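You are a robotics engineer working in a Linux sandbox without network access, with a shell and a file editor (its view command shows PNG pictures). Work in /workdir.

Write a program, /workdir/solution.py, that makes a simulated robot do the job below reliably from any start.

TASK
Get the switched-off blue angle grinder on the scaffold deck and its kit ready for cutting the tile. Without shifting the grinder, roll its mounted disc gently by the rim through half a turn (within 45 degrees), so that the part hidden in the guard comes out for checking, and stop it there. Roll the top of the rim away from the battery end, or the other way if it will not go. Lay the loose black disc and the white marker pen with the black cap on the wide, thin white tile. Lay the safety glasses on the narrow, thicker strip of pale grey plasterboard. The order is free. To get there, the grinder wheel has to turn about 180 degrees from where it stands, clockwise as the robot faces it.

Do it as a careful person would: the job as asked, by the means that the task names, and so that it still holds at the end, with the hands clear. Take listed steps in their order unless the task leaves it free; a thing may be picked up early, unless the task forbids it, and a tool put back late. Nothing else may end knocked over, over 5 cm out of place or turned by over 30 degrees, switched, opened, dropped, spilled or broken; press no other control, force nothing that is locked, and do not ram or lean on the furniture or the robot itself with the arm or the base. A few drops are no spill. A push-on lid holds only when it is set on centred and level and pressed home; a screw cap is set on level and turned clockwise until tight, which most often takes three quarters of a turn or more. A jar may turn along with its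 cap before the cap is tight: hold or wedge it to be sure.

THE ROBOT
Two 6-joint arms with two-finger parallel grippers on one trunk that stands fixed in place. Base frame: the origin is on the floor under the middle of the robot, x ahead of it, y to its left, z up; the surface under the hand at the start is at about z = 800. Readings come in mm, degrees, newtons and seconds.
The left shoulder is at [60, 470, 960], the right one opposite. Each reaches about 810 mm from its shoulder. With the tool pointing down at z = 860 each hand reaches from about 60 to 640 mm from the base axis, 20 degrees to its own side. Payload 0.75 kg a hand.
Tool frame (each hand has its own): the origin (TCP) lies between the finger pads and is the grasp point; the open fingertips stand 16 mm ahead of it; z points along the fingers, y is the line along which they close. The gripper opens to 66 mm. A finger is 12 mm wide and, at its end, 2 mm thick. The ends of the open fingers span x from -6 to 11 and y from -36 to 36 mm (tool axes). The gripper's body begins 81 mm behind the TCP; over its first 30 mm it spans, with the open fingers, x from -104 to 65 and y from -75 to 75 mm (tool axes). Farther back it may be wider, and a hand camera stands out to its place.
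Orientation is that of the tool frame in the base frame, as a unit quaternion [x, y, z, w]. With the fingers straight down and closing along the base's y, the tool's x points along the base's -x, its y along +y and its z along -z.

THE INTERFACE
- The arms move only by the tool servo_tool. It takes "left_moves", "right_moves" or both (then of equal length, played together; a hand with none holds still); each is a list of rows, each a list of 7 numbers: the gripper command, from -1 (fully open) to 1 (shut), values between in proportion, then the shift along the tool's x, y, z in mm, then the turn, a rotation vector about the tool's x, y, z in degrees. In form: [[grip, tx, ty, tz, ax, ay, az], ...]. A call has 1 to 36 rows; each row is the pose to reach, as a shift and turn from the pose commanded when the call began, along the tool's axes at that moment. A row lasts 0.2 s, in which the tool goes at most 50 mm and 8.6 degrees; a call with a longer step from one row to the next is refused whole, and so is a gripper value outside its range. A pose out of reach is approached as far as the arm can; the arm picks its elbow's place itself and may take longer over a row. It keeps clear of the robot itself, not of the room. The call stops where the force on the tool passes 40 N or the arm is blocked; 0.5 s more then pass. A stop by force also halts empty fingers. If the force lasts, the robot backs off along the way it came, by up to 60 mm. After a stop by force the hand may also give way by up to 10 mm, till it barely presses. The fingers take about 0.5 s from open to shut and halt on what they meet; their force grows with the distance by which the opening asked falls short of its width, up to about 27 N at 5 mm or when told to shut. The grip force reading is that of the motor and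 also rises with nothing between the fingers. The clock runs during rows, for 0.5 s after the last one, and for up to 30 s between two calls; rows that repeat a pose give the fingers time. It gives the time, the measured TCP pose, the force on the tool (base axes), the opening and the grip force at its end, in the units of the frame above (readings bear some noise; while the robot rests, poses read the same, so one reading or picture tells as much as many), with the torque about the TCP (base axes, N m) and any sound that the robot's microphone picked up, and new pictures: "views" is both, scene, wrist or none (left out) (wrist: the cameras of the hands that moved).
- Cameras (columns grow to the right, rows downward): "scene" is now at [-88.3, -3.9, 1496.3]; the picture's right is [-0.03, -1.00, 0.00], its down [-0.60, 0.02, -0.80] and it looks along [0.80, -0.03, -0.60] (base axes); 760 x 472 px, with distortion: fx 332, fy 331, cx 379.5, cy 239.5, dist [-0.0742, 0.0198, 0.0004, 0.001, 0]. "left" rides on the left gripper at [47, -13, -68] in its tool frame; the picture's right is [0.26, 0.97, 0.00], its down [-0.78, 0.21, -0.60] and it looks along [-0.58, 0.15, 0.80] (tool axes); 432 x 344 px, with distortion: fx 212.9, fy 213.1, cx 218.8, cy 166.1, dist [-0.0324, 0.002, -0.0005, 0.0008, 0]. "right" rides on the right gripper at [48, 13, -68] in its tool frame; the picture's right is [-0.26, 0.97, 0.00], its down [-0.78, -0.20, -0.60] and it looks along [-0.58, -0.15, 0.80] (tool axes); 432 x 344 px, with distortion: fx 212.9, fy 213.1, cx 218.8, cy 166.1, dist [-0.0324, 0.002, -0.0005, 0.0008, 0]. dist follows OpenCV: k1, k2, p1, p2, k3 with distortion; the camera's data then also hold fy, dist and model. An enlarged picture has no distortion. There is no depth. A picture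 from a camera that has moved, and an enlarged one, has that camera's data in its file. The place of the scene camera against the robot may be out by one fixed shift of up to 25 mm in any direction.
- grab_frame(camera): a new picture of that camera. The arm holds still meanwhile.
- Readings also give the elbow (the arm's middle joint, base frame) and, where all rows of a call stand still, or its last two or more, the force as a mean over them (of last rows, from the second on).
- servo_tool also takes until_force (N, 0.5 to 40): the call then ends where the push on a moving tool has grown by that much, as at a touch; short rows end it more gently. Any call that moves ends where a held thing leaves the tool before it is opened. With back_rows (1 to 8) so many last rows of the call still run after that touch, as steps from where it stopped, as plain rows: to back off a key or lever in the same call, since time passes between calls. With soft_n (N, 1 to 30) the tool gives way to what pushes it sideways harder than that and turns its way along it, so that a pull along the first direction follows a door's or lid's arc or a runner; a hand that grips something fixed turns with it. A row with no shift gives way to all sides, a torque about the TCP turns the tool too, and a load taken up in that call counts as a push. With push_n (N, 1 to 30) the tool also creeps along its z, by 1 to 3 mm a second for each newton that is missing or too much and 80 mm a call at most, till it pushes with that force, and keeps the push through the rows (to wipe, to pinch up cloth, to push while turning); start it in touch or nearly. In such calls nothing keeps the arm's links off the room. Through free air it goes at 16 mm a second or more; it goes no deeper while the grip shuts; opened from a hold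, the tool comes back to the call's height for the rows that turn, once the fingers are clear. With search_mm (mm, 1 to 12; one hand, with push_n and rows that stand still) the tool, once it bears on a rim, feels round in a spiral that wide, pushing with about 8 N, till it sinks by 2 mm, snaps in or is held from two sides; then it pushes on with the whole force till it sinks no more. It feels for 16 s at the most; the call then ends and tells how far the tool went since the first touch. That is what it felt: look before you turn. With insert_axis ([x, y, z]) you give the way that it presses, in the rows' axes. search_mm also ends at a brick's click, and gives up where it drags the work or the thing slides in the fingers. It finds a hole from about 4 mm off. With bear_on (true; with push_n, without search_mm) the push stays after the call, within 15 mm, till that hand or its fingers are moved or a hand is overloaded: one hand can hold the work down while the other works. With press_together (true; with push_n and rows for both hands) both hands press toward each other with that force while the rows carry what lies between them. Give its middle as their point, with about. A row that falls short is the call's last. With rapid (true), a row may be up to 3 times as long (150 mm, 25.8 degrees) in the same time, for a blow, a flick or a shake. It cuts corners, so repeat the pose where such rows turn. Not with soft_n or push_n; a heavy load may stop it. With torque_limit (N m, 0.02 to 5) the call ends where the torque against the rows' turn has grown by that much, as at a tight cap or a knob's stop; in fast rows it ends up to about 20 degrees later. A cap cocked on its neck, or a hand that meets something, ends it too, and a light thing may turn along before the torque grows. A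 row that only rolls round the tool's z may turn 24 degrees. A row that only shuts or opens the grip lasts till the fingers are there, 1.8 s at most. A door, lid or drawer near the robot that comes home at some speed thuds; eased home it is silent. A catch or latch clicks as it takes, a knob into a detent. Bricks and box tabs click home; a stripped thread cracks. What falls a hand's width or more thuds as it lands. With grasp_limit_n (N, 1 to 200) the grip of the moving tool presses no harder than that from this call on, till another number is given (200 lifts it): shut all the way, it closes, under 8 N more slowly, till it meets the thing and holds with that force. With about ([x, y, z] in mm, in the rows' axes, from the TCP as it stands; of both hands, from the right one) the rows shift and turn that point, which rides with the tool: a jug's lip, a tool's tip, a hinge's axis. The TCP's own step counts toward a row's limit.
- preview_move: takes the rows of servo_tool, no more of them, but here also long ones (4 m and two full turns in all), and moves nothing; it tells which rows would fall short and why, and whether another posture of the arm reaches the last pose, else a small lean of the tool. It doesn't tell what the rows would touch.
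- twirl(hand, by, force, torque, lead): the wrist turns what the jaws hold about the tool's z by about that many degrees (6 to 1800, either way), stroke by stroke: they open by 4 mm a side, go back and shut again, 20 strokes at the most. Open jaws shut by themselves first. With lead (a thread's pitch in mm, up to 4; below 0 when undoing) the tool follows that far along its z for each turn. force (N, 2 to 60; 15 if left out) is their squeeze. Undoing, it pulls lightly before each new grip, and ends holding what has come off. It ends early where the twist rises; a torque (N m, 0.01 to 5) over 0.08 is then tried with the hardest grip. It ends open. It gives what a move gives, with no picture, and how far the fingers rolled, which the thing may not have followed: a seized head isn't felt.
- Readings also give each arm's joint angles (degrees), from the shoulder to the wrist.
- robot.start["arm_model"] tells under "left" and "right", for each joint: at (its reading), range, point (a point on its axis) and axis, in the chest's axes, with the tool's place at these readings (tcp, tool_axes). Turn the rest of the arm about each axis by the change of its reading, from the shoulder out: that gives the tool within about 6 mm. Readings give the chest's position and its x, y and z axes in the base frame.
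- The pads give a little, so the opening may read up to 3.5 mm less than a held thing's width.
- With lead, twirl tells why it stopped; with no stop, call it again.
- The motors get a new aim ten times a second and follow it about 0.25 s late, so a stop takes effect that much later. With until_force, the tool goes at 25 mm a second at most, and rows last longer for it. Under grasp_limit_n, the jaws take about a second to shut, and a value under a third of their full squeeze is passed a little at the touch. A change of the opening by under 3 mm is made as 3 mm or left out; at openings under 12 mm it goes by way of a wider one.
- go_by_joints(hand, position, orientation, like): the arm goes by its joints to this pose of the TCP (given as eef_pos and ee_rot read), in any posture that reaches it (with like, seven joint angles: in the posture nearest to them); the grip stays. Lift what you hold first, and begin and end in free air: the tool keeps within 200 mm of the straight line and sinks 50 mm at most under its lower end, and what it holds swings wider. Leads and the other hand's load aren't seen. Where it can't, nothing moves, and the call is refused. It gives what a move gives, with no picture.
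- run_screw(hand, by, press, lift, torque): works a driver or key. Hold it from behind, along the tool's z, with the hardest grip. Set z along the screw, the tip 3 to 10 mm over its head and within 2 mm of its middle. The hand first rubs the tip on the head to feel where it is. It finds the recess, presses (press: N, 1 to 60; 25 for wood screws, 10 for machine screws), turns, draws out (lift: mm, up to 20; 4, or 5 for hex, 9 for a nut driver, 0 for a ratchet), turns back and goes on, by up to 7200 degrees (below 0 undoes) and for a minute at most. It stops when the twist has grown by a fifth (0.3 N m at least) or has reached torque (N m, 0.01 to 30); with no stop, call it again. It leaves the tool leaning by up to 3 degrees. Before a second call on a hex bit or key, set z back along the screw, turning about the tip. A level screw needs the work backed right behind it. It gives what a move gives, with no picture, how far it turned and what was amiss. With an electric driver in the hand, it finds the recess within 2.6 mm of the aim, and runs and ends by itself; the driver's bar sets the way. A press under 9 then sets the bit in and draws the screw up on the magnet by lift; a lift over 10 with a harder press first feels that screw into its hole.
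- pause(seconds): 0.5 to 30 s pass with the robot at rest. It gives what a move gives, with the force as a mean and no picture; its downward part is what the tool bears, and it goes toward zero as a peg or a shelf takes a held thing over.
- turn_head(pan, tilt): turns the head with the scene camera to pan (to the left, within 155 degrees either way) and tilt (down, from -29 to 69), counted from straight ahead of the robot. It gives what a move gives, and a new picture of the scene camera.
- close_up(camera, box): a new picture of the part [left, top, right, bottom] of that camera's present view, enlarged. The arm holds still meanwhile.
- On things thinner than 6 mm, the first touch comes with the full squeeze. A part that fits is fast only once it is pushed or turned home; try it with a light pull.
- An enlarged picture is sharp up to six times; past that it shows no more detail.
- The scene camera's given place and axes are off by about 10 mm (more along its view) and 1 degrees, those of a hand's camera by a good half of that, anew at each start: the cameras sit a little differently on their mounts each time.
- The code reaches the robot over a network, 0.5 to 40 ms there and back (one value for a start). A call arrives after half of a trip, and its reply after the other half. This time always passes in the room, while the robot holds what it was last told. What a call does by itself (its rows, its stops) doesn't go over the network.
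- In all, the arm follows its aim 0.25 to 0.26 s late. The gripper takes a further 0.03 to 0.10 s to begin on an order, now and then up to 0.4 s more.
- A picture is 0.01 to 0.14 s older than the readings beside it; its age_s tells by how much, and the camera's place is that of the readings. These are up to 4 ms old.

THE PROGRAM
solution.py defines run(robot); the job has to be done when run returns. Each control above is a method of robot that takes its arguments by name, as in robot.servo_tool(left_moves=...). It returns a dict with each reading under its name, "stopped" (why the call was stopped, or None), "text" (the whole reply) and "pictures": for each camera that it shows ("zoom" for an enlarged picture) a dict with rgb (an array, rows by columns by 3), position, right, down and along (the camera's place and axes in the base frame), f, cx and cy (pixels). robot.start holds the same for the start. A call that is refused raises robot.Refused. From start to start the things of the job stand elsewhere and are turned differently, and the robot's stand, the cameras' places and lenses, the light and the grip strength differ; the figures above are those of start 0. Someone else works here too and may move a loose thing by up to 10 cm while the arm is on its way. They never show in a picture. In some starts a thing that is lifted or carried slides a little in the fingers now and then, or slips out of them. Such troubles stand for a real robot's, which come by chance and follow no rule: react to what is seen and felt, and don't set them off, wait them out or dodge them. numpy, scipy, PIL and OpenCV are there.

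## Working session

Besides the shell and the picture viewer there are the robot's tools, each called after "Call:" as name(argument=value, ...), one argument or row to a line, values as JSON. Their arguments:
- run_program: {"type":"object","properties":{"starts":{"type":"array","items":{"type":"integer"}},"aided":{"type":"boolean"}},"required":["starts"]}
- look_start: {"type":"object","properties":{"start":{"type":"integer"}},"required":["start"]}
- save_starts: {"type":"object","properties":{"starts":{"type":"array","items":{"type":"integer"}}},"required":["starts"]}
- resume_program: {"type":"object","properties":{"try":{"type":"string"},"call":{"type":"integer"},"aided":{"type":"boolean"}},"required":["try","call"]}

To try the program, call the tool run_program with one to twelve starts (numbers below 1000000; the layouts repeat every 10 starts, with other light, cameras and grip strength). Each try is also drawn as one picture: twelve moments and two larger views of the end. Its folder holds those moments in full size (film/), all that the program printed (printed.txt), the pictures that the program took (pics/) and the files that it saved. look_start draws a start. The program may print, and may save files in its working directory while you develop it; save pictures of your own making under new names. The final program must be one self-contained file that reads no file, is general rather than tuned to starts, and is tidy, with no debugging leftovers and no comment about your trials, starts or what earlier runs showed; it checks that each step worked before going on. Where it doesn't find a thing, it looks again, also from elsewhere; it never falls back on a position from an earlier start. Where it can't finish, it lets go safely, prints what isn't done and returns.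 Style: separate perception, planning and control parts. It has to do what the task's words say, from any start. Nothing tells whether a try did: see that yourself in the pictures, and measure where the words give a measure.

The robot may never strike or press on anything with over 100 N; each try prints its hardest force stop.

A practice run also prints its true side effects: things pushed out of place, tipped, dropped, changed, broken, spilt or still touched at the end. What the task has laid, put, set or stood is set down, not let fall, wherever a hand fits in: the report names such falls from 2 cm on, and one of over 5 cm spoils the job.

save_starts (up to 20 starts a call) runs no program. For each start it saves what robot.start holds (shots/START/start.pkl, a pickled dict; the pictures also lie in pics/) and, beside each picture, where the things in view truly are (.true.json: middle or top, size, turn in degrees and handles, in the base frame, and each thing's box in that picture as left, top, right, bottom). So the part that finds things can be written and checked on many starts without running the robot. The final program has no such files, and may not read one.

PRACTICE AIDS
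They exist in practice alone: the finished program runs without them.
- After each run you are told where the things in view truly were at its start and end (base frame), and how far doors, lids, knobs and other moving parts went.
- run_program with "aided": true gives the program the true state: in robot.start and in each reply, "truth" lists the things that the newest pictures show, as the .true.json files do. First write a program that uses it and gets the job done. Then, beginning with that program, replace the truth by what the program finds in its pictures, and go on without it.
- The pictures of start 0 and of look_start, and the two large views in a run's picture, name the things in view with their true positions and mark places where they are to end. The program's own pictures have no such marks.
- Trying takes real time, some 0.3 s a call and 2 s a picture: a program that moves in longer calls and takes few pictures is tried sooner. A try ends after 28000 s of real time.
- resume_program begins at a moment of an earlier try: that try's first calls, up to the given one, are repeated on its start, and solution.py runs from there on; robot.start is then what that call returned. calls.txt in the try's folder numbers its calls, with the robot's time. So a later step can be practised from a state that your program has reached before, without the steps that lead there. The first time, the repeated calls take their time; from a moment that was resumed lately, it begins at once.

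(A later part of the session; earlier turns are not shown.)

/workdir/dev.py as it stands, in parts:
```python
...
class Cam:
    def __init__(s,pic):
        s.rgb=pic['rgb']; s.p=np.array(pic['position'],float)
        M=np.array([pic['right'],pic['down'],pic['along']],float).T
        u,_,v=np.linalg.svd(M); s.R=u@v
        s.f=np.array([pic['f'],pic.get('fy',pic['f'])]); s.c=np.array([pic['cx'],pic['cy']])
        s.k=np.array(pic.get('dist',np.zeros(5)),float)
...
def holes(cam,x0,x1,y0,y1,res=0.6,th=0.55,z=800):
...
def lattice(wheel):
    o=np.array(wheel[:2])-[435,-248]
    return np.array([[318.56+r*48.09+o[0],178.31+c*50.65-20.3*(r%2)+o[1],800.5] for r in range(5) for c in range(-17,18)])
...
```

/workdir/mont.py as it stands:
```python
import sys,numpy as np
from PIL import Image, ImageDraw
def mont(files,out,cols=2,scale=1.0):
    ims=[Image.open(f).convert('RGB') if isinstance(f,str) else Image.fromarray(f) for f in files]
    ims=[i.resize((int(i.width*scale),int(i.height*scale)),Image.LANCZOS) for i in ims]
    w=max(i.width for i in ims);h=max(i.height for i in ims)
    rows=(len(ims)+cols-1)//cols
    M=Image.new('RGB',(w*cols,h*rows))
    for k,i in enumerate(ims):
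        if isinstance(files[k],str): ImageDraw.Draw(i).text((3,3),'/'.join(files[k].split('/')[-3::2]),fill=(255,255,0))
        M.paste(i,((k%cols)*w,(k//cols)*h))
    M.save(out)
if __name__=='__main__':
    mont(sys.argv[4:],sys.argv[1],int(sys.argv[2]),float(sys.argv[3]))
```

Call:
run_program(
  starts=[4,1,0],
  aided=true,
)

```text
start 4: the program ran to its end; ended at 142 s after 119 calls; force stops 0; side effects: none; picture: runs/005_start4/film.png
truly, at the start (base frame, mm): grinder wheel middle [435.0, -248.0, 851.0], turned to -0.0 degrees (shut 0.0, open 360.0); grinding disc middle [522.0, -377.0, 803.0], turned 30.0 degrees; wall tile middle [384.0, 0.0, 803.0], turned -2.0 degrees; marker pen middle [636.0, -109.0, 809.0], turned -162.0 degrees; safety glasses middle [371.0, 262.0, 813.0], turned 99.0 degrees; plasterboard strip middle [623.0, 78.0, 810.0], turned -122.0 degrees; angle grinder switch middle [344.0, -348.0, 877.0], turned to -0.0 degrees (shut 0.0, open 60.0); angle grinder middle [346.0, -367.0, 836.0], turned 67.0 degrees; steel square middle [610.0, -14.0, 802.0], turned -22.0 degrees; battery pack middle [286.0, -473.0, 845.0], turned 67.0 degrees; pack A catch middle [266.0, -522.0, 844.0], turned to -0.0 degrees (shut 0.0, open 28.0); tape measure middle [655.0, -404.0, 818.0], turned -40.0 degrees
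truly, at the end (base frame, mm): grinder wheel middle [435.0, -248.0, 851.0], turned to -0.0 degrees (shut 0.0, open 360.0); grinding disc middle [522.0, -377.0, 803.0], turned 30.0 degrees; wall tile middle [384.0, 0.0, 803.0], turned -2.0 degrees; marker pen middle [636.0, -109.0, 809.0], turned -162.0 degrees; safety glasses middle [371.0, 262.0, 813.0], turned 99.0 degrees; plasterboard strip middle [623.0, 78.0, 810.0], turned -122.0 degrees; pack A catch middle [266.0, -522.0, 844.0], turned to -0.0 degrees (shut 0.0, open 28.0); battery pack middle [286.0, -473.0, 845.0], turned 67.0 degrees; angle grinder switch middle [344.0, -348.0, 877.0], turned to -0.0 degrees (shut 0.0, open 60.0); angle grinder middle [346.0, -367.0, 836.0], turned 67.0 degrees; cordless screwdriver chuck middle [546.0, 528.0, 824.0], turned to -0.0 degrees (shut 0.0, open 360.0); long stud offcut middle [464.0, 713.0, 815.0], turned -89.0 degrees; screwdriver direction switch middle [618.0, 481.0, 855.0], turned to -0.0 degrees (shut 0.0, open 60.0); cordless screwdriver run button middle [625.0, 507.0, 824.0], slid to -0.0 (shut 0.0, open 4.0); cordless screwdriver middle [644.0, 493.0, 824.0], turned 144.0 degrees; carpenter pencil middle [630.0, -650.0, 803.0], turned 0.0 degrees
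truly, parts that move: grinder wheel turns from 0 (shut) to 360 (open) degrees: -0 at the start, -0 to -0 on the way, -0 at the end; angle grinder switch turns from 0 (shut) to 60 (open) degrees: -0 at the start, -0 to -0 on the way, -0 at the end; pack A catch turns from 0 (shut) to 28 (open) degrees: -0 at the start, -0 to -0 on the way, -0 at the end; cordless screwdriver chuck turns from 0 (shut) to 360 (open) degrees: -0 at the start, -0 to -0 on the way, -0 at the end; screwdriver direction switch turns from 0 (shut) to 60 (open) degrees: -0 at the start, -0 to -0 on the way, -0 at the end; cordless screwdriver run button slides from 0 (shut) to 4 (open) mm: -0 at the start, -0 to -0 on the way, -0 at the end
c', 'centre': [522.0, -377.0, 803.0], 'size': [115.0, 112.0, 6.0], 'yaw': 30.0, 'tilt': 0, 'foot_top_z': [800.0, 806.0]}, {'name': 'wall tile', 'centre': [384.0, 0.0, 803.0], 'size': [170.0, 200.0, 7.0], 'yaw': -2.0, 'tilt': 0, 'foot_top_z': [800.0, 807.0]}, {'name': 'marker pen', 'centre': [636.0, -109.0, 809.0], 'size': [130.0, 19.0, 19.0], 'yaw': -162.0, 'tilt': 0, 'foot_top_z': [799.0, 819.0]}, {'name': 'safety glasses', 'centre': [371.0, 262.0, 813.0], 'size': [143.0, 91.0, 29.0], 'yaw': 99.0, 'tilt': 0, 'foot_top_z': [798.0, 828.0]}, {'name': 'plasterboard strip', 'centre': [623.0, 78.0, 810.0], 'size': [270.0, 75.0, 12.0], 'yaw': -122.0, 'tilt': 1, 'foot_top_z': [800.0, 820.0]}, {'name': 'pack A catch', 'centre': [266.0, -522.0, 844.0], 'handles': [[264.0, -526.0, 864.0]], 'moves': 'turns', 'axis': [-0.92, 0.4, 0.0], 'pivot': [270.0, -510.0, 850.0], 'now': -0.0, 'shut_open': [0.0, 28.0]}, {'name': 'battery pack', 'centre': [286.0, -473.0, 845.0], 'size': [70.0, 100.0, 50.0], 'yaw': 67.0, 'tilt': 0, 'foot_top_z': [820.0, 870.0]}, {'name': 'angle grinder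 switch', 'centre': [344.0, -348.0, 877.0], 'handles': [[347.0, -349.0, 881.0]], 'moves': 'turns', 'axis': [-0.4, -0.92, 0.0], 'pivot': [341.0, -347.0, 870.0], 'now': -0.0, 'shut_open': [0.0, 60.0]}, {'name': 'angle grinder', 'centre': [346.0, -367.0, 836.0], 'size': [344.0, 106.0, 72.0], 'yaw': 67.0, 'tilt': 0, 'foot_top_z': [799.0, 872.0]}, {'name': 'cordless screwdriver chuck', 'centre': [546.0, 528.0, 824.0], 'moves': 'turns', 'axis': [-0.81, 0.58, 0.0], 'pivot': [557.0, 520.0, 824.0], 'now': -0.0, 'shut_open': [0.0, 360.0]}, {'name': 'long stud offcut', 'centre': [464.0, 713.0, 815.0], 'size': [720.0, 48.0, 30.0], 'yaw': -89.0, 'tilt': 0, 'foot_top_z': [800.0, 830.0]}, {'name': 'screwdriver direction switch', 'centre': [618.0, 481.0, 855.0], 'handles': [[620.0, 483.0, 859.0]], 'moves': 'turns', 'axis': [0.81, -0.58, 0.0], 'pivot': [616.0, 478.0, 848.0], 'now': -0.0, 'shut_open': [0.0, 60.0]}, {'name': 'cordless screwdriver run button', 'centre': [625.0, 507.0, 824.0], 'handles': [[628.0, 512.0, 824.0]], 'moves': 'slides', 'axis': [-0.58, -0.81, 0.0], 'now': -0.0, 'shut_open': [0.0, 4.0]}, {'name': 'cordless screwdriver', 'centre': [644.0, 493.0, 824.0], 'size': [168.0, 106.0, 48.0], 'yaw': 144.0, 'tilt': 0, 'foot_top_z': [800.0, 848.0]}, {'name': 'carpenter pencil', 'centre': [630.0, -650.0, 803.0], 'size': [150.0, 12.0, 7.0], 'yaw': 0.0, 'tilt': 0, 'foot_top_z': [800.0, 807.0]}], 'pictures': {}}

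start 1: the program ran to its end; ended at 145 s after 119 calls; force stops 0; side effects: none; picture: runs/005_start1/film.png
truly, at the start (base frame, mm): grinder wheel middle [435.0, -198.0, 851.0], turned to -0.0 degrees (shut 0.0, open 360.0); grinding disc middle [522.0, -327.0, 803.0], turned 30.0 degrees; wall tile middle [371.0, 37.0, 803.0], turned 112.0 degrees; marker pen middle [544.0, -171.0, 809.0], turned -101.0 degrees; safety glasses middle [398.0, 261.0, 813.0], turned -178.0 degrees; plasterboard strip middle [623.0, 128.0, 810.0], turned -122.0 degrees; angle grinder switch middle [344.0, -298.0, 877.0], turned to -0.0 degrees (shut 0.0, open 60.0); angle grinder middle [346.0, -317.0, 836.0], turned 67.0 degrees; battery pack middle [286.0, -423.0, 845.0], turned 67.0 degrees; steel square middle [610.0, 36.0, 802.0], turned -22.0 degrees; pack A catch middle [266.0, -472.0, 844.0], turned to -0.0 degrees (shut 0.0, open 28.0); tape measure middle [655.0, -354.0, 818.0], turned -40.0 degrees
truly, at the end (base frame, mm): grinder wheel middle [435.0, -198.0, 851.0], turned to -0.0 degrees (shut 0.0, open 360.0); grinding disc middle [522.0, -327.0, 803.0], turned 30.0 degrees; wall tile middle [371.0, 37.0, 803.0], turned 112.0 degrees; marker pen middle [544.0, -171.0, 809.0], turned -101.0 degrees; safety glasses middle [398.0, 261.0, 813.0], turned -178.0 degrees; plasterboard strip middle [623.0, 128.0, 810.0], turned -122.0 degrees; pack A catch middle [266.0, -472.0, 844.0], turned to -0.0 degrees (shut 0.0, open 28.0); battery pack middle [286.0, -423.0, 845.0], turned 67.0 degrees; angle grinder switch middle [344.0, -298.0, 877.0], turned to -0.0 degrees (shut 0.0, open 60.0); cordless screwdriver chuck middle [546.0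, 578.0, 824.0], turned to -0.0 degrees (shut 0.0, open 360.0); angle grinder middle [346.0, -317.0, 836.0], turned 67.0 degrees; screwdriver direction switch middle [618.0, 531.0, 855.0], turned to -0.0 degrees (shut 0.0, open 60.0); long stud offcut middle [464.0, 763.0, 815.0], turned -89.0 degrees; cordless screwdriver run button middle [625.0, 557.0, 824.0], slid to -0.0 (shut 0.0, open 4.0); cordless screwdriver middle [644.0, 543.0, 824.0], turned 144.0 degrees; carpenter pencil middle [630.0, -600.0, 803.0], turned 0.0 degrees
truly, parts that move: grinder wheel turns from 0 (shut) to 360 (open) degrees: -0 at the start, -0 to -0 on the way, -0 at the end; angle grinder switch turns from 0 (shut) to 60 (open) degrees: -0 at the start, -0 to -0 on the way, -0 at the end; pack A catch turns from 0 (shut) to 28 (open) degrees: -0 at the start, -0 to -0 on the way, -0 at the end; cordless screwdriver chuck turns from 0 (shut) to 360 (open) degrees: -0 at the start, -0 to -0 on the way, -0 at the end; screwdriver direction switch turns from 0 (shut) to 60 (open) degrees: -0 at the start, -0 to -0 on the way, -0 at the end; cordless screwdriver run button slides from 0 (shut) to 4 (open) mm: -0 at the start, -0 to -0 on the way, -0 at the end
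centre': [522.0, -327.0, 803.0], 'size': [115.0, 112.0, 6.0], 'yaw': 30.0, 'tilt': 0, 'foot_top_z': [800.0, 806.0]}, {'name': 'wall tile', 'centre': [371.0, 37.0, 803.0], 'size': [170.0, 200.0, 7.0], 'yaw': 112.0, 'tilt': 0, 'foot_top_z': [800.0, 807.0]}, {'name': 'marker pen', 'centre': [544.0, -171.0, 809.0], 'size': [130.0, 19.0, 19.0], 'yaw': -101.0, 'tilt': 0, 'foot_top_z': [799.0, 819.0]}, {'name': 'safety glasses', 'centre': [398.0, 261.0, 813.0], 'size': [143.0, 91.0, 29.0], 'yaw': -178.0, 'tilt': 0, 'foot_top_z': [798.0, 828.0]}, {'name': 'plasterboard strip', 'centre': [623.0, 128.0, 810.0], 'size': [270.0, 75.0, 12.0], 'yaw': -122.0, 'tilt': 1, 'foot_top_z': [800.0, 820.0]}, {'name': 'pack A catch', 'centre': [266.0, -472.0, 844.0], 'handles': [[264.0, -476.0, 864.0]], 'moves': 'turns', 'axis': [-0.92, 0.4, 0.0], 'pivot': [270.0, -460.0, 850.0], 'now': -0.0, 'shut_open': [0.0, 28.0]}, {'name': 'battery pack', 'centre': [286.0, -423.0, 845.0], 'size': [70.0, 100.0, 50.0], 'yaw': 67.0, 'tilt': 0, 'foot_top_z': [820.0, 870.0]}, {'name': 'angle grinder switch', 'centre': [344.0, -298.0, 877.0], 'handles': [[347.0, -299.0, 881.0]], 'moves': 'turns', 'axis': [-0.4, -0.92, 0.0], 'pivot': [341.0, -297.0, 870.0], 'now': -0.0, 'shut_open': [0.0, 60.0]}, {'name': 'cordless screwdriver chuck', 'centre': [546.0, 578.0, 824.0], 'moves': 'turns', 'axis': [-0.81, 0.58, 0.0], 'pivot': [557.0, 570.0, 824.0], 'now': -0.0, 'shut_open': [0.0, 360.0]}, {'name': 'angle grinder', 'centre': [346.0, -317.0, 836.0], 'size': [344.0, 106.0, 72.0], 'yaw': 67.0, 'tilt': 0, 'foot_top_z': [799.0, 872.0]}, {'name': 'screwdriver direction switch', 'centre': [618.0, 531.0, 855.0], 'handles': [[620.0, 533.0, 859.0]], 'moves': 'turns', 'axis': [0.81, -0.58, 0.0], 'pivot': [616.0, 528.0, 848.0], 'now':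 -0.0, 'shut_open': [0.0, 60.0]}, {'name': 'long stud offcut', 'centre': [464.0, 763.0, 815.0], 'size': [720.0, 48.0, 30.0], 'yaw': -89.0, 'tilt': 0, 'foot_top_z': [800.0, 830.0]}, {'name': 'cordless screwdriver run button', 'centre': [625.0, 557.0, 824.0], 'handles': [[628.0, 562.0, 824.0]], 'moves': 'slides', 'axis': [-0.58, -0.81, 0.0], 'now': -0.0, 'shut_open': [0.0, 4.0]}, {'name': 'cordless screwdriver', 'centre': [644.0, 543.0, 824.0], 'size': [168.0, 106.0, 48.0], 'yaw': 144.0, 'tilt': 0, 'foot_top_z': [800.0, 848.0]}, {'name': 'carpenter pencil', 'centre': [630.0, -600.0, 803.0], 'size': [150.0, 12.0, 7.0], 'yaw': 0.0, 'tilt': 0, 'foot_top_z': [800.0, 807.0]}], 'pictures': {}}

start 0: the program ran to its end; ended at 144 s after 119 calls; force stops 0; side effects: none; picture: runs/005_start0/film.png
truly, at the start (base frame, mm): grinder wheel middle [485.0, -198.0, 851.0], turned to -0.0 degrees (shut 0.0, open 360.0); grinding disc middle [572.0, -327.0, 803.0], turned 30.0 degrees; wall tile middle [426.0, -17.0, 803.0], turned 87.0 degrees; marker pen middle [646.0, -134.0, 809.0], turned 36.0 degrees; safety glasses middle [366.0, 325.0, 813.0], turned 83.0 degrees; plasterboard strip middle [673.0, 128.0, 810.0], turned -122.0 degrees; angle grinder switch middle [394.0, -298.0, 877.0], turned to -0.0 degrees (shut 0.0, open 60.0); angle grinder middle [396.0, -317.0, 836.0], turned 67.0 degrees; battery pack middle [336.0, -423.0, 845.0], turned 67.0 degrees; steel square middle [660.0, 36.0, 802.0], turned -22.0 degrees; pack A catch middle [316.0, -472.0, 844.0], turned to -0.0 degrees (shut 0.0, open 28.0)
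truly, at the end (base frame, mm): grinder wheel middle [485.0, -198.0, 851.0], turned to -0.0 degrees (shut 0.0, open 360.0); grinding disc middle [572.0, -327.0, 803.0], turned 30.0 degrees; wall tile middle [426.0, -17.0, 803.0], turned 87.0 degrees; marker pen middle [646.0, -134.0, 809.0], turned 36.0 degrees; safety glasses middle [366.0, 325.0, 813.0], turned 83.0 degrees; plasterboard strip middle [673.0, 128.0, 810.0], turned -122.0 degrees; pack A catch middle [316.0, -472.0, 844.0], turned to -0.0 degrees (shut 0.0, open 28.0); battery pack middle [336.0, -423.0, 845.0], turned 67.0 degrees; angle grinder switch middle [394.0, -298.0, 877.0], turned to -0.0 degrees (shut 0.0, open 60.0); angle grinder middle [396.0, -317.0, 836.0], turned 67.0 degrees; cordless screwdriver chuck middle [596.0, 578.0, 824.0], turned to -0.0 degrees (shut 0.0, open 360.0); long stud offcut middle [514.0, 763.0, 815.0], turned -89.0 degrees; screwdriver direction switch middle [668.0, 531.0, 855.0], turned to -0.0 degrees (shut 0.0, open 60.0)
truly, parts that move: grinder wheel turns from 0 (shut) to 360 (open) degrees: -0 at the start, -0 to -0 on the way, -0 at the end; angle grinder switch turns from 0 (shut) to 60 (open) degrees: -0 at the start, -0 to -0 on the way, -0 at the end; pack A catch turns from 0 (shut) to 28 (open) degrees: -0 at the start, -0 to -0 on the way, -0 at the end; cordless screwdriver chuck turns from 0 (shut) to 360 (open) degrees: -0 at the start, -0 to -0 on the way, -0 at the end; screwdriver direction switch turns from 0 (shut) to 60 (open) degrees: -0 at the start, -0 to -0 on the way, -0 at the end; cordless screwdriver run button slides from 0 (shut) to 4 (open) mm: -0 at the start, -0 to -0 on the way, -0 at the end
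] rot [-1.1  1.   0.2] F [10.2, 0.8, -0.5] w 65.9 None
right hand would fall short: row 1 (row 1: the arm is stretched; short by 229.0 mm and 0.0 degrees; no clear posture reaches the last pose from here)
{'stopped': None, 'text': 'every row is in reach', 'every row is in reach': '', 'truth': [{'name': 'grinder wheel', 'centre': [485.0, -198.0, 851.0], 'moves': 'turns', 'axis': [0.92, -0.4, 0.0], 'pivot': [485.0, -198.0, 851.0], 'now': -0.0, 'shut_open': [0.0, 360.0]}, {'name': 'grinding disc', 'centre': [572.0, -327.0, 803.0], 'size': [115.0, 112.0, 6.0], 'yaw': 30.0, 'tilt': 0, 'foot_top_z': [800.0, 806.0]}, {'name': 'wall tile', 'centre': [426.0, -17.0, 803.0], 'size': [170.0, 200.0, 7.0], 'yaw': 87.0, 'tilt': 0, 'foot_top_z': [800.0, 807.0]}, {'name': 'marker pen', 'centre': [646.0, -134.0, 809.0], 'size': [130.0, 19.0, 19.0], 'yaw': 36.0, 'tilt': 0, 'foot_top_z': [799.0, 819.0]}, {'name': 'safety glasses', 'centre': [366.0, 325.0, 813.0], 'size': [143.0, 91.0, 29.0], 'yaw': 83.0, 'tilt': 0, 'foot_top_z': [798.0, 828.0]}, {'name': 'plasterboard strip', 'centre': [673.0, 128.0, 810.0], 'size': [270.0, 75.0, 12.0], 'yaw': -122.0, 'tilt': 1, 'foot_top_z': [800.0, 820.0]}, {'name': 'pack A catch', 'centre': [316.0, -472.0, 844.0], 'handles': [[314.0, -476.0, 864.0]], 'moves': 'turns', 'axis': [-0.92, 0.4, 0.0], 'pivot': [320.0, -460.0, 850.0], 'now': -0.0, 'shut_open': [0.0, 28.0]}, {'name': 'battery pack', 'centre': [336.0, -423.0, 845.0], 'size': [70.0, 100.0, 50.0], 'yaw': 67.0, 'tilt': 0, 'foot_top_z': [820.0, 870.0]}, {'name': 'angle grinder switch', 'centre': [394.0, -298.0, 877.0], 'handles': [[397.0, -299.0, 881.0]], 'moves': 'turns', 'axis': [-0.4, -0.92, 0.0], 'pivot': [391.0, -297.0, 870.0], 'now': -0.0, 'shut_open': [0.0, 60.0]}, {'name': 'angle grinder', 'centre':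 [396.0, -317.0, 836.0], 'size': [344.0, 106.0, 72.0], 'yaw': 67.0, 'tilt': 0, 'foot_top_z': [799.0, 872.0]}, {'name': 'cordless screwdriver chuck', 'centre': [596.0, 578.0, 824.0], 'moves': 'turns', 'axis': [-0.81, 0.58, 0.0], 'pivot': [607.0, 570.0, 824.0], 'now': -0.0, 'shut_open': [0.0, 360.0]}, {'name': 'long stud offcut', 'centre': [514.0, 763.0, 815.0], 'size': [720.0, 48.0, 30.0], 'yaw': -89.0, 'tilt': 0, 'foot_top_z': [800.0, 830.0]}, {'name': 'screwdriver direction switch', 'centre': [668.0, 531.0, 855.0], 'handles': [[670.0, 533.0, 859.0]], 'moves': 'turns', 'axis': [0.81, -0.58, 0.0], 'pivot': [666.0, 528.0, 848.0], 'now': -0.0, 'shut_open': [0.0, 60.0]}], 'pictures': {}}
```

```bash
mkdir -p /workdir/src; cd /workdir; cat > src/a_base.py <<'E'
"""Get an angle grinder and its kit ready for cutting a tile.

The program has four parts: geometry, perception, planning and control.
Lengths are in mm, angles in degrees, and places in the robot's base frame.
"""
import copy
from dataclasses import dataclass, field

import cv2
import numpy as np
from scipy import ndimage
from scipy.optimize import least_squares
from scipy.spatial import cKDTree
from scipy.spatial.transform import Rotation

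# =============================================================================
# Geometry
# =============================================================================

DECK_Z = 800.0
UP = np.array([0.0, 0.0, 1.0])
TOOL_DOWN = np.diag([-1.0, 1.0, -1.0])
HANDS = ("left", "right")


def unit(vectors):
    vectors = np.asarray(vectors, float)
    return vectors / np.maximum(np.linalg.norm(vectors, axis=-1, keepdims=True), 1e-12)


def heading(angle):
    """The level unit vector(s) that point at this angle from the base's x."""
    angle = np.radians(angle)
    return np.stack([np.cos(angle), np.sin(angle), np.zeros_like(angle)], -1)


def bearing(vector):
    return float(np.degrees(np.arctan2(vector[1], vector[0])))


def wrap(angle, period=360.0):
    return (angle + period / 2) % period - period / 2


def turn(vector):
    """The rotation matrix of a rotation vector."""
    return cv2.Rodrigues(np.radians(np.asarray(vector, float)))[0]


def turn_of(matrix):
    """The rotation vector of a rotation matrix."""
    return Rotation.from_matrix(matrix).as_rotvec(degrees=True)


def at_height(point, z):
    return np.array([point[0], point[1], z], float)


def level_distance(a, b):
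    return float(np.hypot(a[0] - b[0], a[1] - b[1]))


def nearest_rotation(matrix):
    u, _, vt = np.linalg.svd(np.asarray(matrix, float))
    return u @ vt


@dataclass
class Pose:
    """A place and a set of axes (the columns of `axes`)."""
    place: np.ndarray
    axes: np.ndarray

    @staticmethod
    def level(place, yaw=0.0):
        return Pose(np.array(place, float), turn(UP * yaw))

    @property
    def yaw(self):
        return bearing(self.axes[:, 0])

    def apply(self, points):
        return np.asarray(points, float) @ self.axes.T + self.place

    def local(self, points):
        return (np.asarray(points, float) - self.place) @ self.axes

    def inverse(self):
        return Pose(-self.axes.T @ self.place, self.axes.T)

    def shifted(self, shift):
        return Pose(self.place + shift, self.axes)

    def turned(self, vector, about=None):
        about = self.place if about is None else about
        rotation = turn(vector)
        return Pose(about + rotation @ (self.place - about), rotation @ self.axes)

    def __matmul__(self, other):
        return Pose(self.apply(other.place), self.axes @ other.axes)


class ArmModel:
    """Kinematics of one arm, from the model that the robot hands over."""
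    JOINTS = (0, 1, 3, 4, 5, 6)

    def __init__(self, start, hand):
        model = start["arm_model"][hand]
        chest = Pose(np.array(start["chest position"], float), np.array(start["chest axes"], float).T)
        self.zero = self.pick(model["at"])
        self.limits = self.pick(model["range"])
        self.points = chest.apply(self.pick(model["point"]))
        self.axes = unit(self.pick(model["axis"])) @ chest.axes.T
        self.tool = chest @ Pose(np.array(model["tcp"], float), nearest_rotation(model["tool_axes"]).T)
        self.shoulder, elbow, wrist = self.points[[1, 2, 4]]
        self.span = np.linalg.norm(elbow - self.shoulder) + np.linalg.norm(wrist - elbow)
        self.hand_length = np.linalg.norm(self.tool.place - wrist)

    def pick(self, per_joint):
        return np.array([per_joint[i] for i in self.JOINTS], float)

    def forward(self, angles):
        """The tool's pose, and a point on and the axis of each joint."""
        link = Pose(np.zeros(3), np.eye(3))
        points, axes = [], []
        for point, axis, change in zip(self.points, self.axes, angles - self.zero):
            points.append(link.apply(point))
            axes.append(link.axes @ axis)
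            rotation = turn(axis * change)
            link = link @ Pose(point - rotation @ point, rotation)
        return link @ self.tool, np.array(points), np.array(axes)

    def wrist(self, pose):
        return pose.place - self.hand_length * pose.axes[:, 2]

    def slack(self, pose):
        """How far the arm is from being stretched at this pose of the tool."""
        return self.span - np.linalg.norm(self.wrist(pose) - self.shoulder)

    def inverse(self, pose, angles):
        """The joint angles near `angles` that reach a pose, or None."""
        for _ in range(20):
            now, points, axes = self.forward(angles)
            error = np.r_[pose.place - now.place, 3.0 * turn_of(pose.axes @ now.axes.T)]
            if np.linalg.norm(error) < 0.5:
                return angles
            jacobian = np.r_[np.radians(np.cross(axes, now.place - points).T), 3.0 * axes.T]
            step = np.linalg.solve(jacobian.T @ jacobian + 1e-3 * np.eye(6), jacobian.T @ error)
            angles = angles + step * min(1.0, 25.0 / np.abs(step).max())
        return None

    def margin(self, angles):
        """How far the nearest joint is from the end of its range."""
        return min((angles - self.limits[:, 0]).min(), (self.limits[:, 1] - angles).min())


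E
cat > src/b_camera.py <<'E'
# =============================================================================
# Perception: cameras and their calibration
# =============================================================================

class View:
    """A picture together with the camera that took it."""

    def __init__(self, picture, camera):
        self.camera = camera
        self.rgb = np.asarray(picture["rgb"])
        axes = nearest_rotation([picture["right"], picture["down"], picture["along"]]).T
        self.pose = Pose(np.array(picture["position"], float), axes)
        self.focal = np.array([picture["f"], picture.get("fy", picture["f"])], float)
        self.centre = np.array([picture["cx"], picture["cy"]], float)
        self.lens = np.array(picture.get("dist", np.zeros(5)), float)
        self.size = np.array(self.rgb.shape[1::-1])

    def seen_from(self, pose):
        view = copy.copy(self)
        view.pose = pose
        return view

    def _distort(self, xy):
        k1, k2, p1, p2 = self.lens[:4]
        x, y = xy[..., 0], xy[..., 1]
        r2 = x * x + y * y
        gain = 1 + k1 * r2 + k2 * r2 * r2
        return np.stack([x * gain + 2 * p1 * x * y + p2 * (r2 + 2 * x * x),
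                         y * gain + 2 * p2 * x * y + p1 * (r2 + 2 * y * y)], -1)

    def project(self, points):
        local = self.pose.local(points)
        xy = np.clip(local[..., :2] / np.maximum(local[..., 2:], 1e-3), -2.0, 2.0)
        return self._distort(xy) * self.focal + self.centre

    def slopes(self, pixels):
        """Pixels as tangents of their angle from the camera's axis."""
        bent = (np.asarray(pixels, float) - self.centre) / self.focal
        xy = bent
        for _ in range(8):
            xy = xy + bent - self._distort(xy)
        return xy

    def on_plane(self, pixels, z):
        xy = self.slopes(pixels)
        rays = np.concatenate([xy, np.ones_like(xy[..., :1])], -1) @ self.pose.axes.T
        return self.pose.place + rays * (z - self.pose.place[2]) / rays[..., 2:]

    def contains(self, pixels, border=2.0):
        return ((pixels > border) & (pixels < self.size - 1 - border)).all(-1)

    def pixels_per_mm(self, point):
        return self.focal[0] / np.linalg.norm(point - self.pose.place)


class Plan:
    """A picture redrawn as seen from straight above, true to scale at one height."""

    def __init__(self, view, centre, half, step, z):
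        self.step, self.z = step, z
        self.corner = np.asarray(centre[:2], float) - half
        counts = np.round(2 * np.broadcast_to(half, 2) / step).astype(int) + 1
        cells = np.stack(np.meshgrid(*map(np.arange, counts), indexing="ij"), -1)
        pixels = view.project(self.places(cells)).astype(np.float32)
        blur = 0.4 * step * view.pixels_per_mm(at_height(centre, z))
        source = cv2.GaussianBlur(view.rgb, (0, 0), blur) if blur > 0.6 else view.rgb
        self.rgb = cv2.remap(source, pixels, None, cv2.INTER_LINEAR,
                             borderMode=cv2.BORDER_REPLICATE).astype(np.float32)
        self.valid = view.contains(pixels, 1.0)
        self.shade = np.log(self.rgb.mean(-1) + 10.0)

    def places(self, cells):
        xy = self.corner + np.asarray(cells, float) * self.step
        return np.concatenate([xy, np.full_like(xy[..., :1], self.z)], -1)

    def cells(self, points):
        return (np.asarray(points, float)[..., :2] - self.corner) / self.step

    def edge_field(self, blur=0.9, faint=0.012):
        """Cosine and sine of twice each edge's direction, fading where there is no edge."""
        gx, gy = np.gradient(cv2.GaussianBlur(self.shade, (0, 0), blur))
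        weight = self.valid / (gx * gx + gy * gy + faint ** 2)
        return ((gx * gx - gy * gy) * weight).astype(np.float32), (2 * gx * gy * weight).astype(np.float32)

    def ring_score(self, edges, radius, width):
        """How well a circle of this radius fits the edges around each cell (1 at best)."""
        reach = int((radius + 3 * width) / self.step)
        x, y = np.mgrid[-reach:reach + 1, -reach:reach + 1] * self.step
        ring = np.exp(-0.5 * ((np.hypot(x, y) - radius) / width) ** 2)
        ring /= ring.sum()
        angle = 2 * np.arctan2(y, x)
        return (correlate(edges[0], ring * np.cos(angle)) + correlate(edges[1], ring * np.sin(angle)))


def correlate(image, kernel):
    return cv2.filter2D(image.astype(np.float32), -1, kernel.astype(np.float32),
                        borderType=cv2.BORDER_CONSTANT)


def find_holes(view):
    """The pixels of the round holes in the deck, which serve as landmarks."""
    if view.camera == "scene":
        outline = view.on_plane(view.size * np.array([[0, 0], [1, 0], [0, 1], [1, 1]]), DECK_Z)[:, :2]
        centre, half = (outline.max(0) + outline.min(0)) / 2, np.minimum(np.ptp(outline, axis=0) / 2, 400.0)
    else:
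        height = view.pose.place[2] - DECK_Z
        centre, half = view.pose.place + 0.4 * height * view.pose.axes[:, 2], min(1.3 * height, 330.0)
    plan = Plan(view, centre, half, 0.65, DECK_Z)
    edges = plan.edge_field()
    score = np.max([plan.ring_score(edges, radius, 0.55) for radius in (5.6, 6.2, 6.9, 7.7, 8.5)], 0)
    inside = ndimage.minimum_filter(plan.valid, 31, mode="constant")
    peaks = np.argwhere((score == ndimage.maximum_filter(score, 41)) & (score > 0.68) & inside)
    cells = []
    for i, j in peaks:
        cuts = (score[i - 1:i + 2, j], score[i, j - 1:j + 2])
        cells.append(np.add((i, j), [0.5 * (a - c) / (a - 2 * b + c - 1e-9) for a, b, c in cuts]))
    return view.project(plan.places(np.reshape(cells, (-1, 2))))


class Calibration:
    """Learns where the hands and the cameras truly are, from the holes in the deck.

    The unknowns are each camera's seat on its mount, each joint's offset and
    give under gravity, and the places of the holes. They are fitted together to
    all pictures so far, so every further picture sharpens them.
    """
    SEAT = np.r_[[0.6] * 3, [8.0] * 3]
    SCENE_SEAT = np.r_[[1.5] * 3, [20.0] * 3]
    OFFSET = np.array([1.0, 1.0, 1.0, 1.5, 1.5, 2.5])
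    GIVE = np.array([0.6, 0.6, 0.6, 0.6])
    PLAY = np.array([0.3, 0.3])
    JITTER = np.r_[[0.06] * 3, [0.2] * 3]

    def __init__(self, models):
        self.models = models
        arm = np.r_[self.SEAT, self.OFFSET, self.GIVE, self.PLAY]
        self.spread = np.r_[self.SCENE_SEAT, arm, arm]
        self.slots = {"scene": slice(0, 6), "left": slice(6, 6 + len(arm)), "right": slice(6 + len(arm), None)}
        self.values = np.zeros(len(self.spread))
        self.holes = np.zeros((0, 3))
        self.sightings = []

    def joint_effects(self, hand, angles):
        """The tool's read place, and how each unknown of the joints turns and shifts it."""
        model = self.models[hand]
        tool, points, axes = model.forward(angles)
        moves = np.r_[axes.T, np.radians(np.cross(axes, tool.place - points).T)]
        weight_at = tool.place - 0.6 * model.hand_length * tool.axes[:, 2]
        levers = (np.cross(weight_at - points, -UP) * axes).sum(1)
        give = moves[:, 1:5] * levers[1:5] / [400.0, 300.0, 80.0, 80.0]
        play = moves[:, 3:5] * np.tanh(levers[3:5] / 12.0)
        return tool.place, np.c_[moves, give, play]

    def true_tool(self, hand, read, angles):
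        error = self.joint_effects(hand, angles)[1] @ self.values[self.slots[hand]][6:]
        return read.turned(error[:3]).shifted(error[3:])

    def _camera(self, view, effects, jitter=np.zeros(6)):
        """The true pose of a view's camera, and its derivative by the unknowns."""
        values, read = self.values[self.slots[view.camera]], view.pose
        pose = read @ Pose(values[3:6], turn(values[:3]))
        slope = np.kron(np.eye(2), read.axes)
        if effects is not None:
            pivot, moves = effects
            error = moves @ values[6:]
            pose = pose.turned(error[:3], pivot).shifted(error[3:])
            swing = np.radians(np.cross(moves[:3].T, read.place - pivot).T)
            slope = np.c_[slope, np.r_[moves[:3], moves[3:] + swing]]
        return pose.turned(jitter[:3]).shifted(jitter[3:]), slope

    def effects_for(self, view, angles):
        return None if angles is None else self.joint_effects(view.camera, angles)

    def corrected(self, view, angles=None):
        return view.seen_from(self._camera(view, self.effects_for(view, angles))[0])

    def learn(self, view, angles=None, hint=np.zeros(2), slack=22.0):
        """Take in a picture's holes; `hint` is a known level error of their places."""
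        seen = self.corrected(view, angles)
        pixels = find_holes(seen)
        if len(pixels) < 3:
            return seen
        places = seen.on_plane(pixels, DECK_Z)
        places[:, :2] += hint
        sighting = {"view": view, "effects": self.effects_for(view, angles), "slopes": view.slopes(pixels),
                    "holes": self._match(places, slack), "jitter": np.zeros(6)}
        self.sightings.append(sighting)
        self._adjust()
        return view.seen_from(self._camera(view, sighting["effects"], sighting["jitter"])[0])

    def _match(self, places, slack):
        """The known hole for each of these places; the rest become new holes."""
        numbers = np.full(len(places), -1)
        if len(self.holes):
            tree = cKDTree(self.holes[:, :2])
            gaps, nearest = tree.query(places[:, :2])
            shifts = (self.holes[nearest] - places)[gaps < slack]
            if len(shifts):
                support = [(tree.query(places[:, :2] + s[:2])[0] < 6.0).sum() for s in shifts]
                places = places + shifts[np.argmax(support)] * [1, 1, 0]
                gaps, nearest = tree.query(places[:, :2])
            numbers = np.where(gaps < 16.0, nearest, -1)
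        new = numbers < 0
        numbers[new] = len(self.holes) + np.arange(new.sum())
        self.holes = np.r_[self.holes, places[new]]
        return numbers

    def _adjust(self):
        """Robust Gauss-Newton steps on all the unknowns."""
        first_jitter = len(self.values)
        first_hole = first_jitter + 6 * len(self.sightings)
        firm = np.r_[self.spread, np.tile(self.JITTER, len(self.sightings)),
                     np.tile([1e3, 1e3, 1.0], len(self.holes))] ** -2.0
        for tolerance in (30.0, 10.0, 4.0, 2.0, 2.0):
            state = np.r_[self.values, np.ravel([s["jitter"] for s in self.sightings]),
                          (self.holes * UP - DECK_Z * UP).ravel()]
            normal, pull = np.diag(firm), -firm * state
            for number, sighting in enumerate(self.sightings):
                miss, by_camera, by_hole, slope = self._misses(sighting)
                weight = np.repeat(1 / (1 + (miss ** 2).sum(1) / tolerance ** 2), 2)
                rows = np.c_[by_camera @ slope, by_camera, by_hole]
                columns = np.r_[np.arange(first_jitter)[self.slots[sighting["view"].camera]],
                                first_jitter + 6 * number + np.arange(6),
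                                (first_hole + 3 * sighting["holes"][:, None] + np.arange(3)).ravel()]
                np.add.at(normal, np.ix_(columns, columns), (rows.T * weight) @ rows)
                np.add.at(pull, columns, (rows.T * weight) @ miss.ravel())
            step = np.linalg.solve(normal, pull)
            self.values += step[:first_jitter]
            for sighting, change in zip(self.sightings, step[first_jitter:first_hole].reshape(-1, 6)):
                sighting["jitter"] += change
            self.holes += step[first_hole:].reshape(-1, 3)

    def _misses(self, sighting):
        """A picture's misses in units of their noise, with derivatives by camera and holes."""
        view = sighting["view"]
        pose, slope = self._camera(view, sighting["effects"], sighting["jitter"])
        rays = self.holes[sighting["holes"]] - pose.place
        local = rays @ pose.axes
        depth, slopes = local[:, 2:], local[:, :2] / local[:, 2:]
        noise = np.hypot(0.25 / view.focal[0], 0.25 / depth)
        by_place = (pose.axes.T[:2] - slopes[:, :, None] * pose.axes[:, 2]) / (depth * noise)[:, :, None]
        by_turn = np.radians(np.cross(by_place, rays[:, None]))
        by_camera = np.concatenate([by_turn, -by_place], -1).reshape(-1, 6)
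        by_hole = np.einsum("ij,iab->iajb", np.eye(len(rays)), by_place).reshape(len(by_camera), -1)
        return (sighting["slopes"] - slopes) / noise, by_camera, by_hole, slope


E
cat > build.sh <<'E'
#!/bin/bash
cd /workdir; cat src/[a-y]_*.py > core.py
E
chmod +x build.sh; ./build.sh
cat > t4.py <<'E'
from core import *
import pickle,sys,time
np.set_printoptions(suppress=True,precision=2,linewidth=170)
L=pickle.load(open(sys.argv[1]+'/log.pkl','rb'))
start={'arm_model':L['model'],'chest position':[0,0,960],'chest axes':np.eye(3)}
M={h:ArmModel(start,h) for h in HANDS}
res={}
for h in HANDS:
    C=Calibration(M); t=time.time()
    E=[e for e in L['log'] if e.get('hand')==h and not e['tag'].startswith('grip')]
    for e in E:
        v=C.learn(View(e['pic'],h),M[h].pick(e['read'][h+'_joint angles']))
    x=C.values[C.slots[h]]
    print(h,'seat',x[:6],'off',x[6:12],'give',x[12:],'holes',len(C.holes),time.time()-t)
    print(' '.join('%d/%.1f/%.2f'%(len(s['holes']),np.median(np.hypot(*C._misses(s)[0].T)),np.linalg.norm(s['jitter'][:3])) for s in C.sightings))
    res[h]=C
pickle.dump(res,open(sys.argv[1]+'/cal.pkl','wb'))
E
export OMP_NUM_THREADS=1; python3 t4.py runs/005_start4 > tmp/o4.txt & python3 t4.py runs/005_start0; python3 t4.py runs/005_start1;  wait; cat tmp/o4.txt
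```

```text
left seat [ 0.15  0.42  0.2   0.12 -3.85 -2.3 ] off [ 0.11 -0.35  0.13 -1.58  0.74  1.5 ] give [ 0.22  0.24  0.16 -0.13  0.05  0.1 ] holes 73 8.117079257965088
33/1.2/0.04 39/0.9/0.05 28/0.8/0.02 24/0.8/0.03 14/0.6/0.04 10/1.2/0.03 12/1.4/0.06 28/0.7/0.07 15/0.5/0.02 9/0.4/0.06 32/0.6/0.06 28/1.0/0.08 17/0.6/0.04 10/0.9/0.04 5/0.7/0.05 10/0.9/0.06 3/0.5/0.02 12/0.6/0.04 32/1.2/0.03 22/1.1/0.11 18/0.4/0.07
right seat [-0.36 -0.11  0.04  1.38 -0.02 17.  ] off [ 0.05  0.02  0.21 -0.93  0.1   1.96] give [-0.06 -0.16 -0.09  0.31  0.07 -0.  ] holes 74 7.917853593826294
24/1.1/0.04 21/1.1/0.03 14/0.5/0.04 12/0.4/0.04 8/0.7/0.04 3/1.8/0.03 4/2.2/0.02 18/1.0/0.06 6/0.5/0.04 7/0.6/0.03 16/0.8/0.04 7/1.2/0.07 9/1.2/0.06 10/1.0/0.08 5/1.0/0.04 5/0.4/0.06 16/0.6/0.05 9/0.5/0.05 7/0.4/0.04 26/1.1/0.05 23/0.9/0.05 24/0.6/0.02
left seat [ 0.18  0.69  0.46  0.77 -4.62 -7.52] off [-0.17 -0.79  0.36  3.69  2.43  0.95] give [ 0.05  0.55 -0.67 -0.04  0.29  0.01] holes 80 8.028456211090088
28/0.8/0.04 29/0.9/0.05 18/0.7/0.02 18/0.8/0.02 14/0.8/0.02 12/0.7/0.06 10/0.9/0.06 25/0.6/0.09 12/0.4/0.03 4/0.7/0.03 24/0.9/0.09 21/0.8/0.03 22/0.9/0.08 11/1.1/0.04 5/0.2/0.03 8/0.8/0.09 6/0.4/0.04 10/0.8/0.06 29/0.7/0.03 22/1.3/0.07 16/0.8/0.04
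right seat [ 0.07  0.09  0.1   5.21  3.17 11.18] off [-0.16 -0.7   0.39 -0.14 -0.89  0.7 ] give [ 0.4  -0.26  0.2   0.13  0.07  0.06] holes 78 7.8951098918914795
22/1.0/0.06 20/1.3/0.06 12/1.1/0.04 17/0.7/0.01 11/0.7/0.04 8/1.0/0.04 12/0.7/0.07 16/0.7/0.09 9/1.4/0.03 4/1.2/0.05 17/0.9/0.04 6/1.7/0.03 10/2.2/0.06 9/1.5/0.03 7/0.4/0.09 5/0.5/0.05 19/1.2/0.03 6/0.7/0.02 7/0.7/0.07 25/0.9/0.05 20/1.0/0.03 24/0.2/0.03
left seat [ 0.41  0.36  0.16 -0.2   4.56 -7.69] off [-0.27 -0.99  0.41  0.62  0.03  1.33] give [0.33 0.43 0.1  0.08 0.11 0.06] holes 83 8.665451526641846
28/1.4/0.07 29/0.9/0.04 15/0.7/0.07 16/1.3/0.04 11/1.6/0.04 12/2.3/0.07 13/1.5/0.03 21/0.7/0.09 10/0.8/0.03 4/0.8/0.06 24/1.5/0.09 23/0.8/0.06 20/0.9/0.06 8/2.5/0.02 5/1.2/0.06 9/1.5/0.07 4/0.9/0.03 8/1.1/0.04 30/1.0/0.09 15/1.0/0.04 20/0.2/0.05
right seat [-0.29  0.41  0.03 -4.05  0.58 14.93] off [ 0.13 -0.26  0.77  1.47 -0.97 -4.3 ] give [-0.1  -0.23  0.06  0.04  0.01  0.05] holes 78 8.08454418182373
19/1.1/0.07 18/1.1/0.06 16/0.8/0.02 13/0.7/0.04 11/0.6/0.06 8/1.3/0.03 8/0.8/0.06 19/1.1/0.09 9/1.3/0.04 6/0.5/0.08 18/0.9/0.04 11/1.2/0.08 13/1.1/0.08 6/0.4/0.03 6/0.4/0.04 6/0.6/0.07 13/0.6/0.04 5/0.3/0.02 6/0.6/0.06 26/0.8/0.08 20/0.7/0.04 24/0.3/0.03
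```

```bash
cd /workdir; cat > t5.py <<'E'
from core import *
import pickle,sys,time
from dev import lattice
from mont import mont
np.set_printoptions(suppress=True,precision=2,linewidth=170)
ims=[]
for run in ('runs/005_start4','runs/005_start0','runs/005_start1'):
    L=pickle.load(open(run+'/log.pkl','rb')); res=pickle.load(open(run+'/cal.pkl','rb'))
    lat=lattice(L['T']['grinder wheel']['centre']); tree=cKDTree(lat[:,:2])
    for h in HANDS:
        C=res[h]; n=np.bincount(np.concatenate([s['holes'] for s in C.sightings]))
        H=C.holes[n>=3]; d,i=tree.query(H[:,:2]); ok=d<20; e=H[ok]-lat[i[ok]]
        A=np.c_[np.ones(ok.sum()),(H[ok,:2]-[430,0])/100]; co=np.linalg.lstsq(A,e,rcond=None)[0]
        print(run,h,'mean',co[0],'d/dx',co[1],'d/dy',co[2],'res',(e-A@co).std(0),'far z',H[~ok,2].round(1))
        e=[e for e in L['log'] if e.get('hand')==h and e['tag']=='grip-1'][0]
        q=C.models[h].pick(e['read'][h+'_joint angles'])
        v=C.corrected(View(e['pic'],h),q)
        tool=C.true_tool(h,Pose(np.array(e['read'][h+'_eef_pos']),Rotation.from_quat(e['read'][h+'_ee_rot']).as_matrix()),q)
        im=cv2.resize(v.rgb,None,fx=3,fy=3,interpolation=cv2.INTER_CUBIC)
        for sy in (-1,1):
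            P=v.project(tool.apply([[-6,33*sy,16],[6,33*sy,16],[6,33*sy,0]]))
            cv2.polylines(im,[np.int32((P+0.5)*3*16)],False,(255,0,0),1,cv2.LINE_AA,4)
        ims.append(im[200:540,330:1050])
mont(ims,'tmp/a.png',2)
E
python3 t5.py
```

```text
runs/005_start4 left mean [-3.65 -0.41  0.14] d/dx [-0.62 -0.62 -0.02] d/dy [-0.2  -0.56 -0.18] res [0.68 0.54 0.77] far z [798.1 798.8 800.1 800.  798.7 796.9]
runs/005_start4 right mean [-6.11  8.36  0.17] d/dx [-0.58  1.3  -0.04] d/dy [-1.3   0.03  0.11] res [0.74 0.46 0.58] far z [797.5 798.  798.9 799.1 801.1 797.7 799.6]
runs/005_start0 left mean [-1.95  4.05  0.12] d/dx [-0.85 -0.11  0.05] d/dy [-0.77 -0.83 -0.16] res [0.63 0.5  0.7 ] far z [797.7 798.6 799.4 798.9 799.2]
runs/005_start0 right mean [ 0.37 -1.72  0.09] d/dx [-0.53 -0.34  0.02] d/dy [ 0.39 -0.24  0.09] res [0.81 0.37 0.48] far z [798.9 798.5 798.6 799.7 798.2 798.9 798.9]
runs/005_start1 left mean [-19.38  -8.39   0.51] d/dx [-0.12 -1.7   0.92] d/dy [ 1.23 -0.46 -0.14] res [0.6  0.39 0.57] far z [800.7 800.7 800.7 799.5 799.4 799.8 799.7 800.4 798.8 798.8 799.8 800.1 799.9 800.5 800.6 800.3 798.5 798.6]
runs/005_start1 right mean [ 2.74 -1.46  0.22] d/dx [-0.28 -0.04  0.22] d/dy [ 0.11 -0.18  0.11] res [0.77 0.42 0.7 ] far z [797.9 798.1 799.7 798.4 797.1 799.5 799.  799.2]
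```

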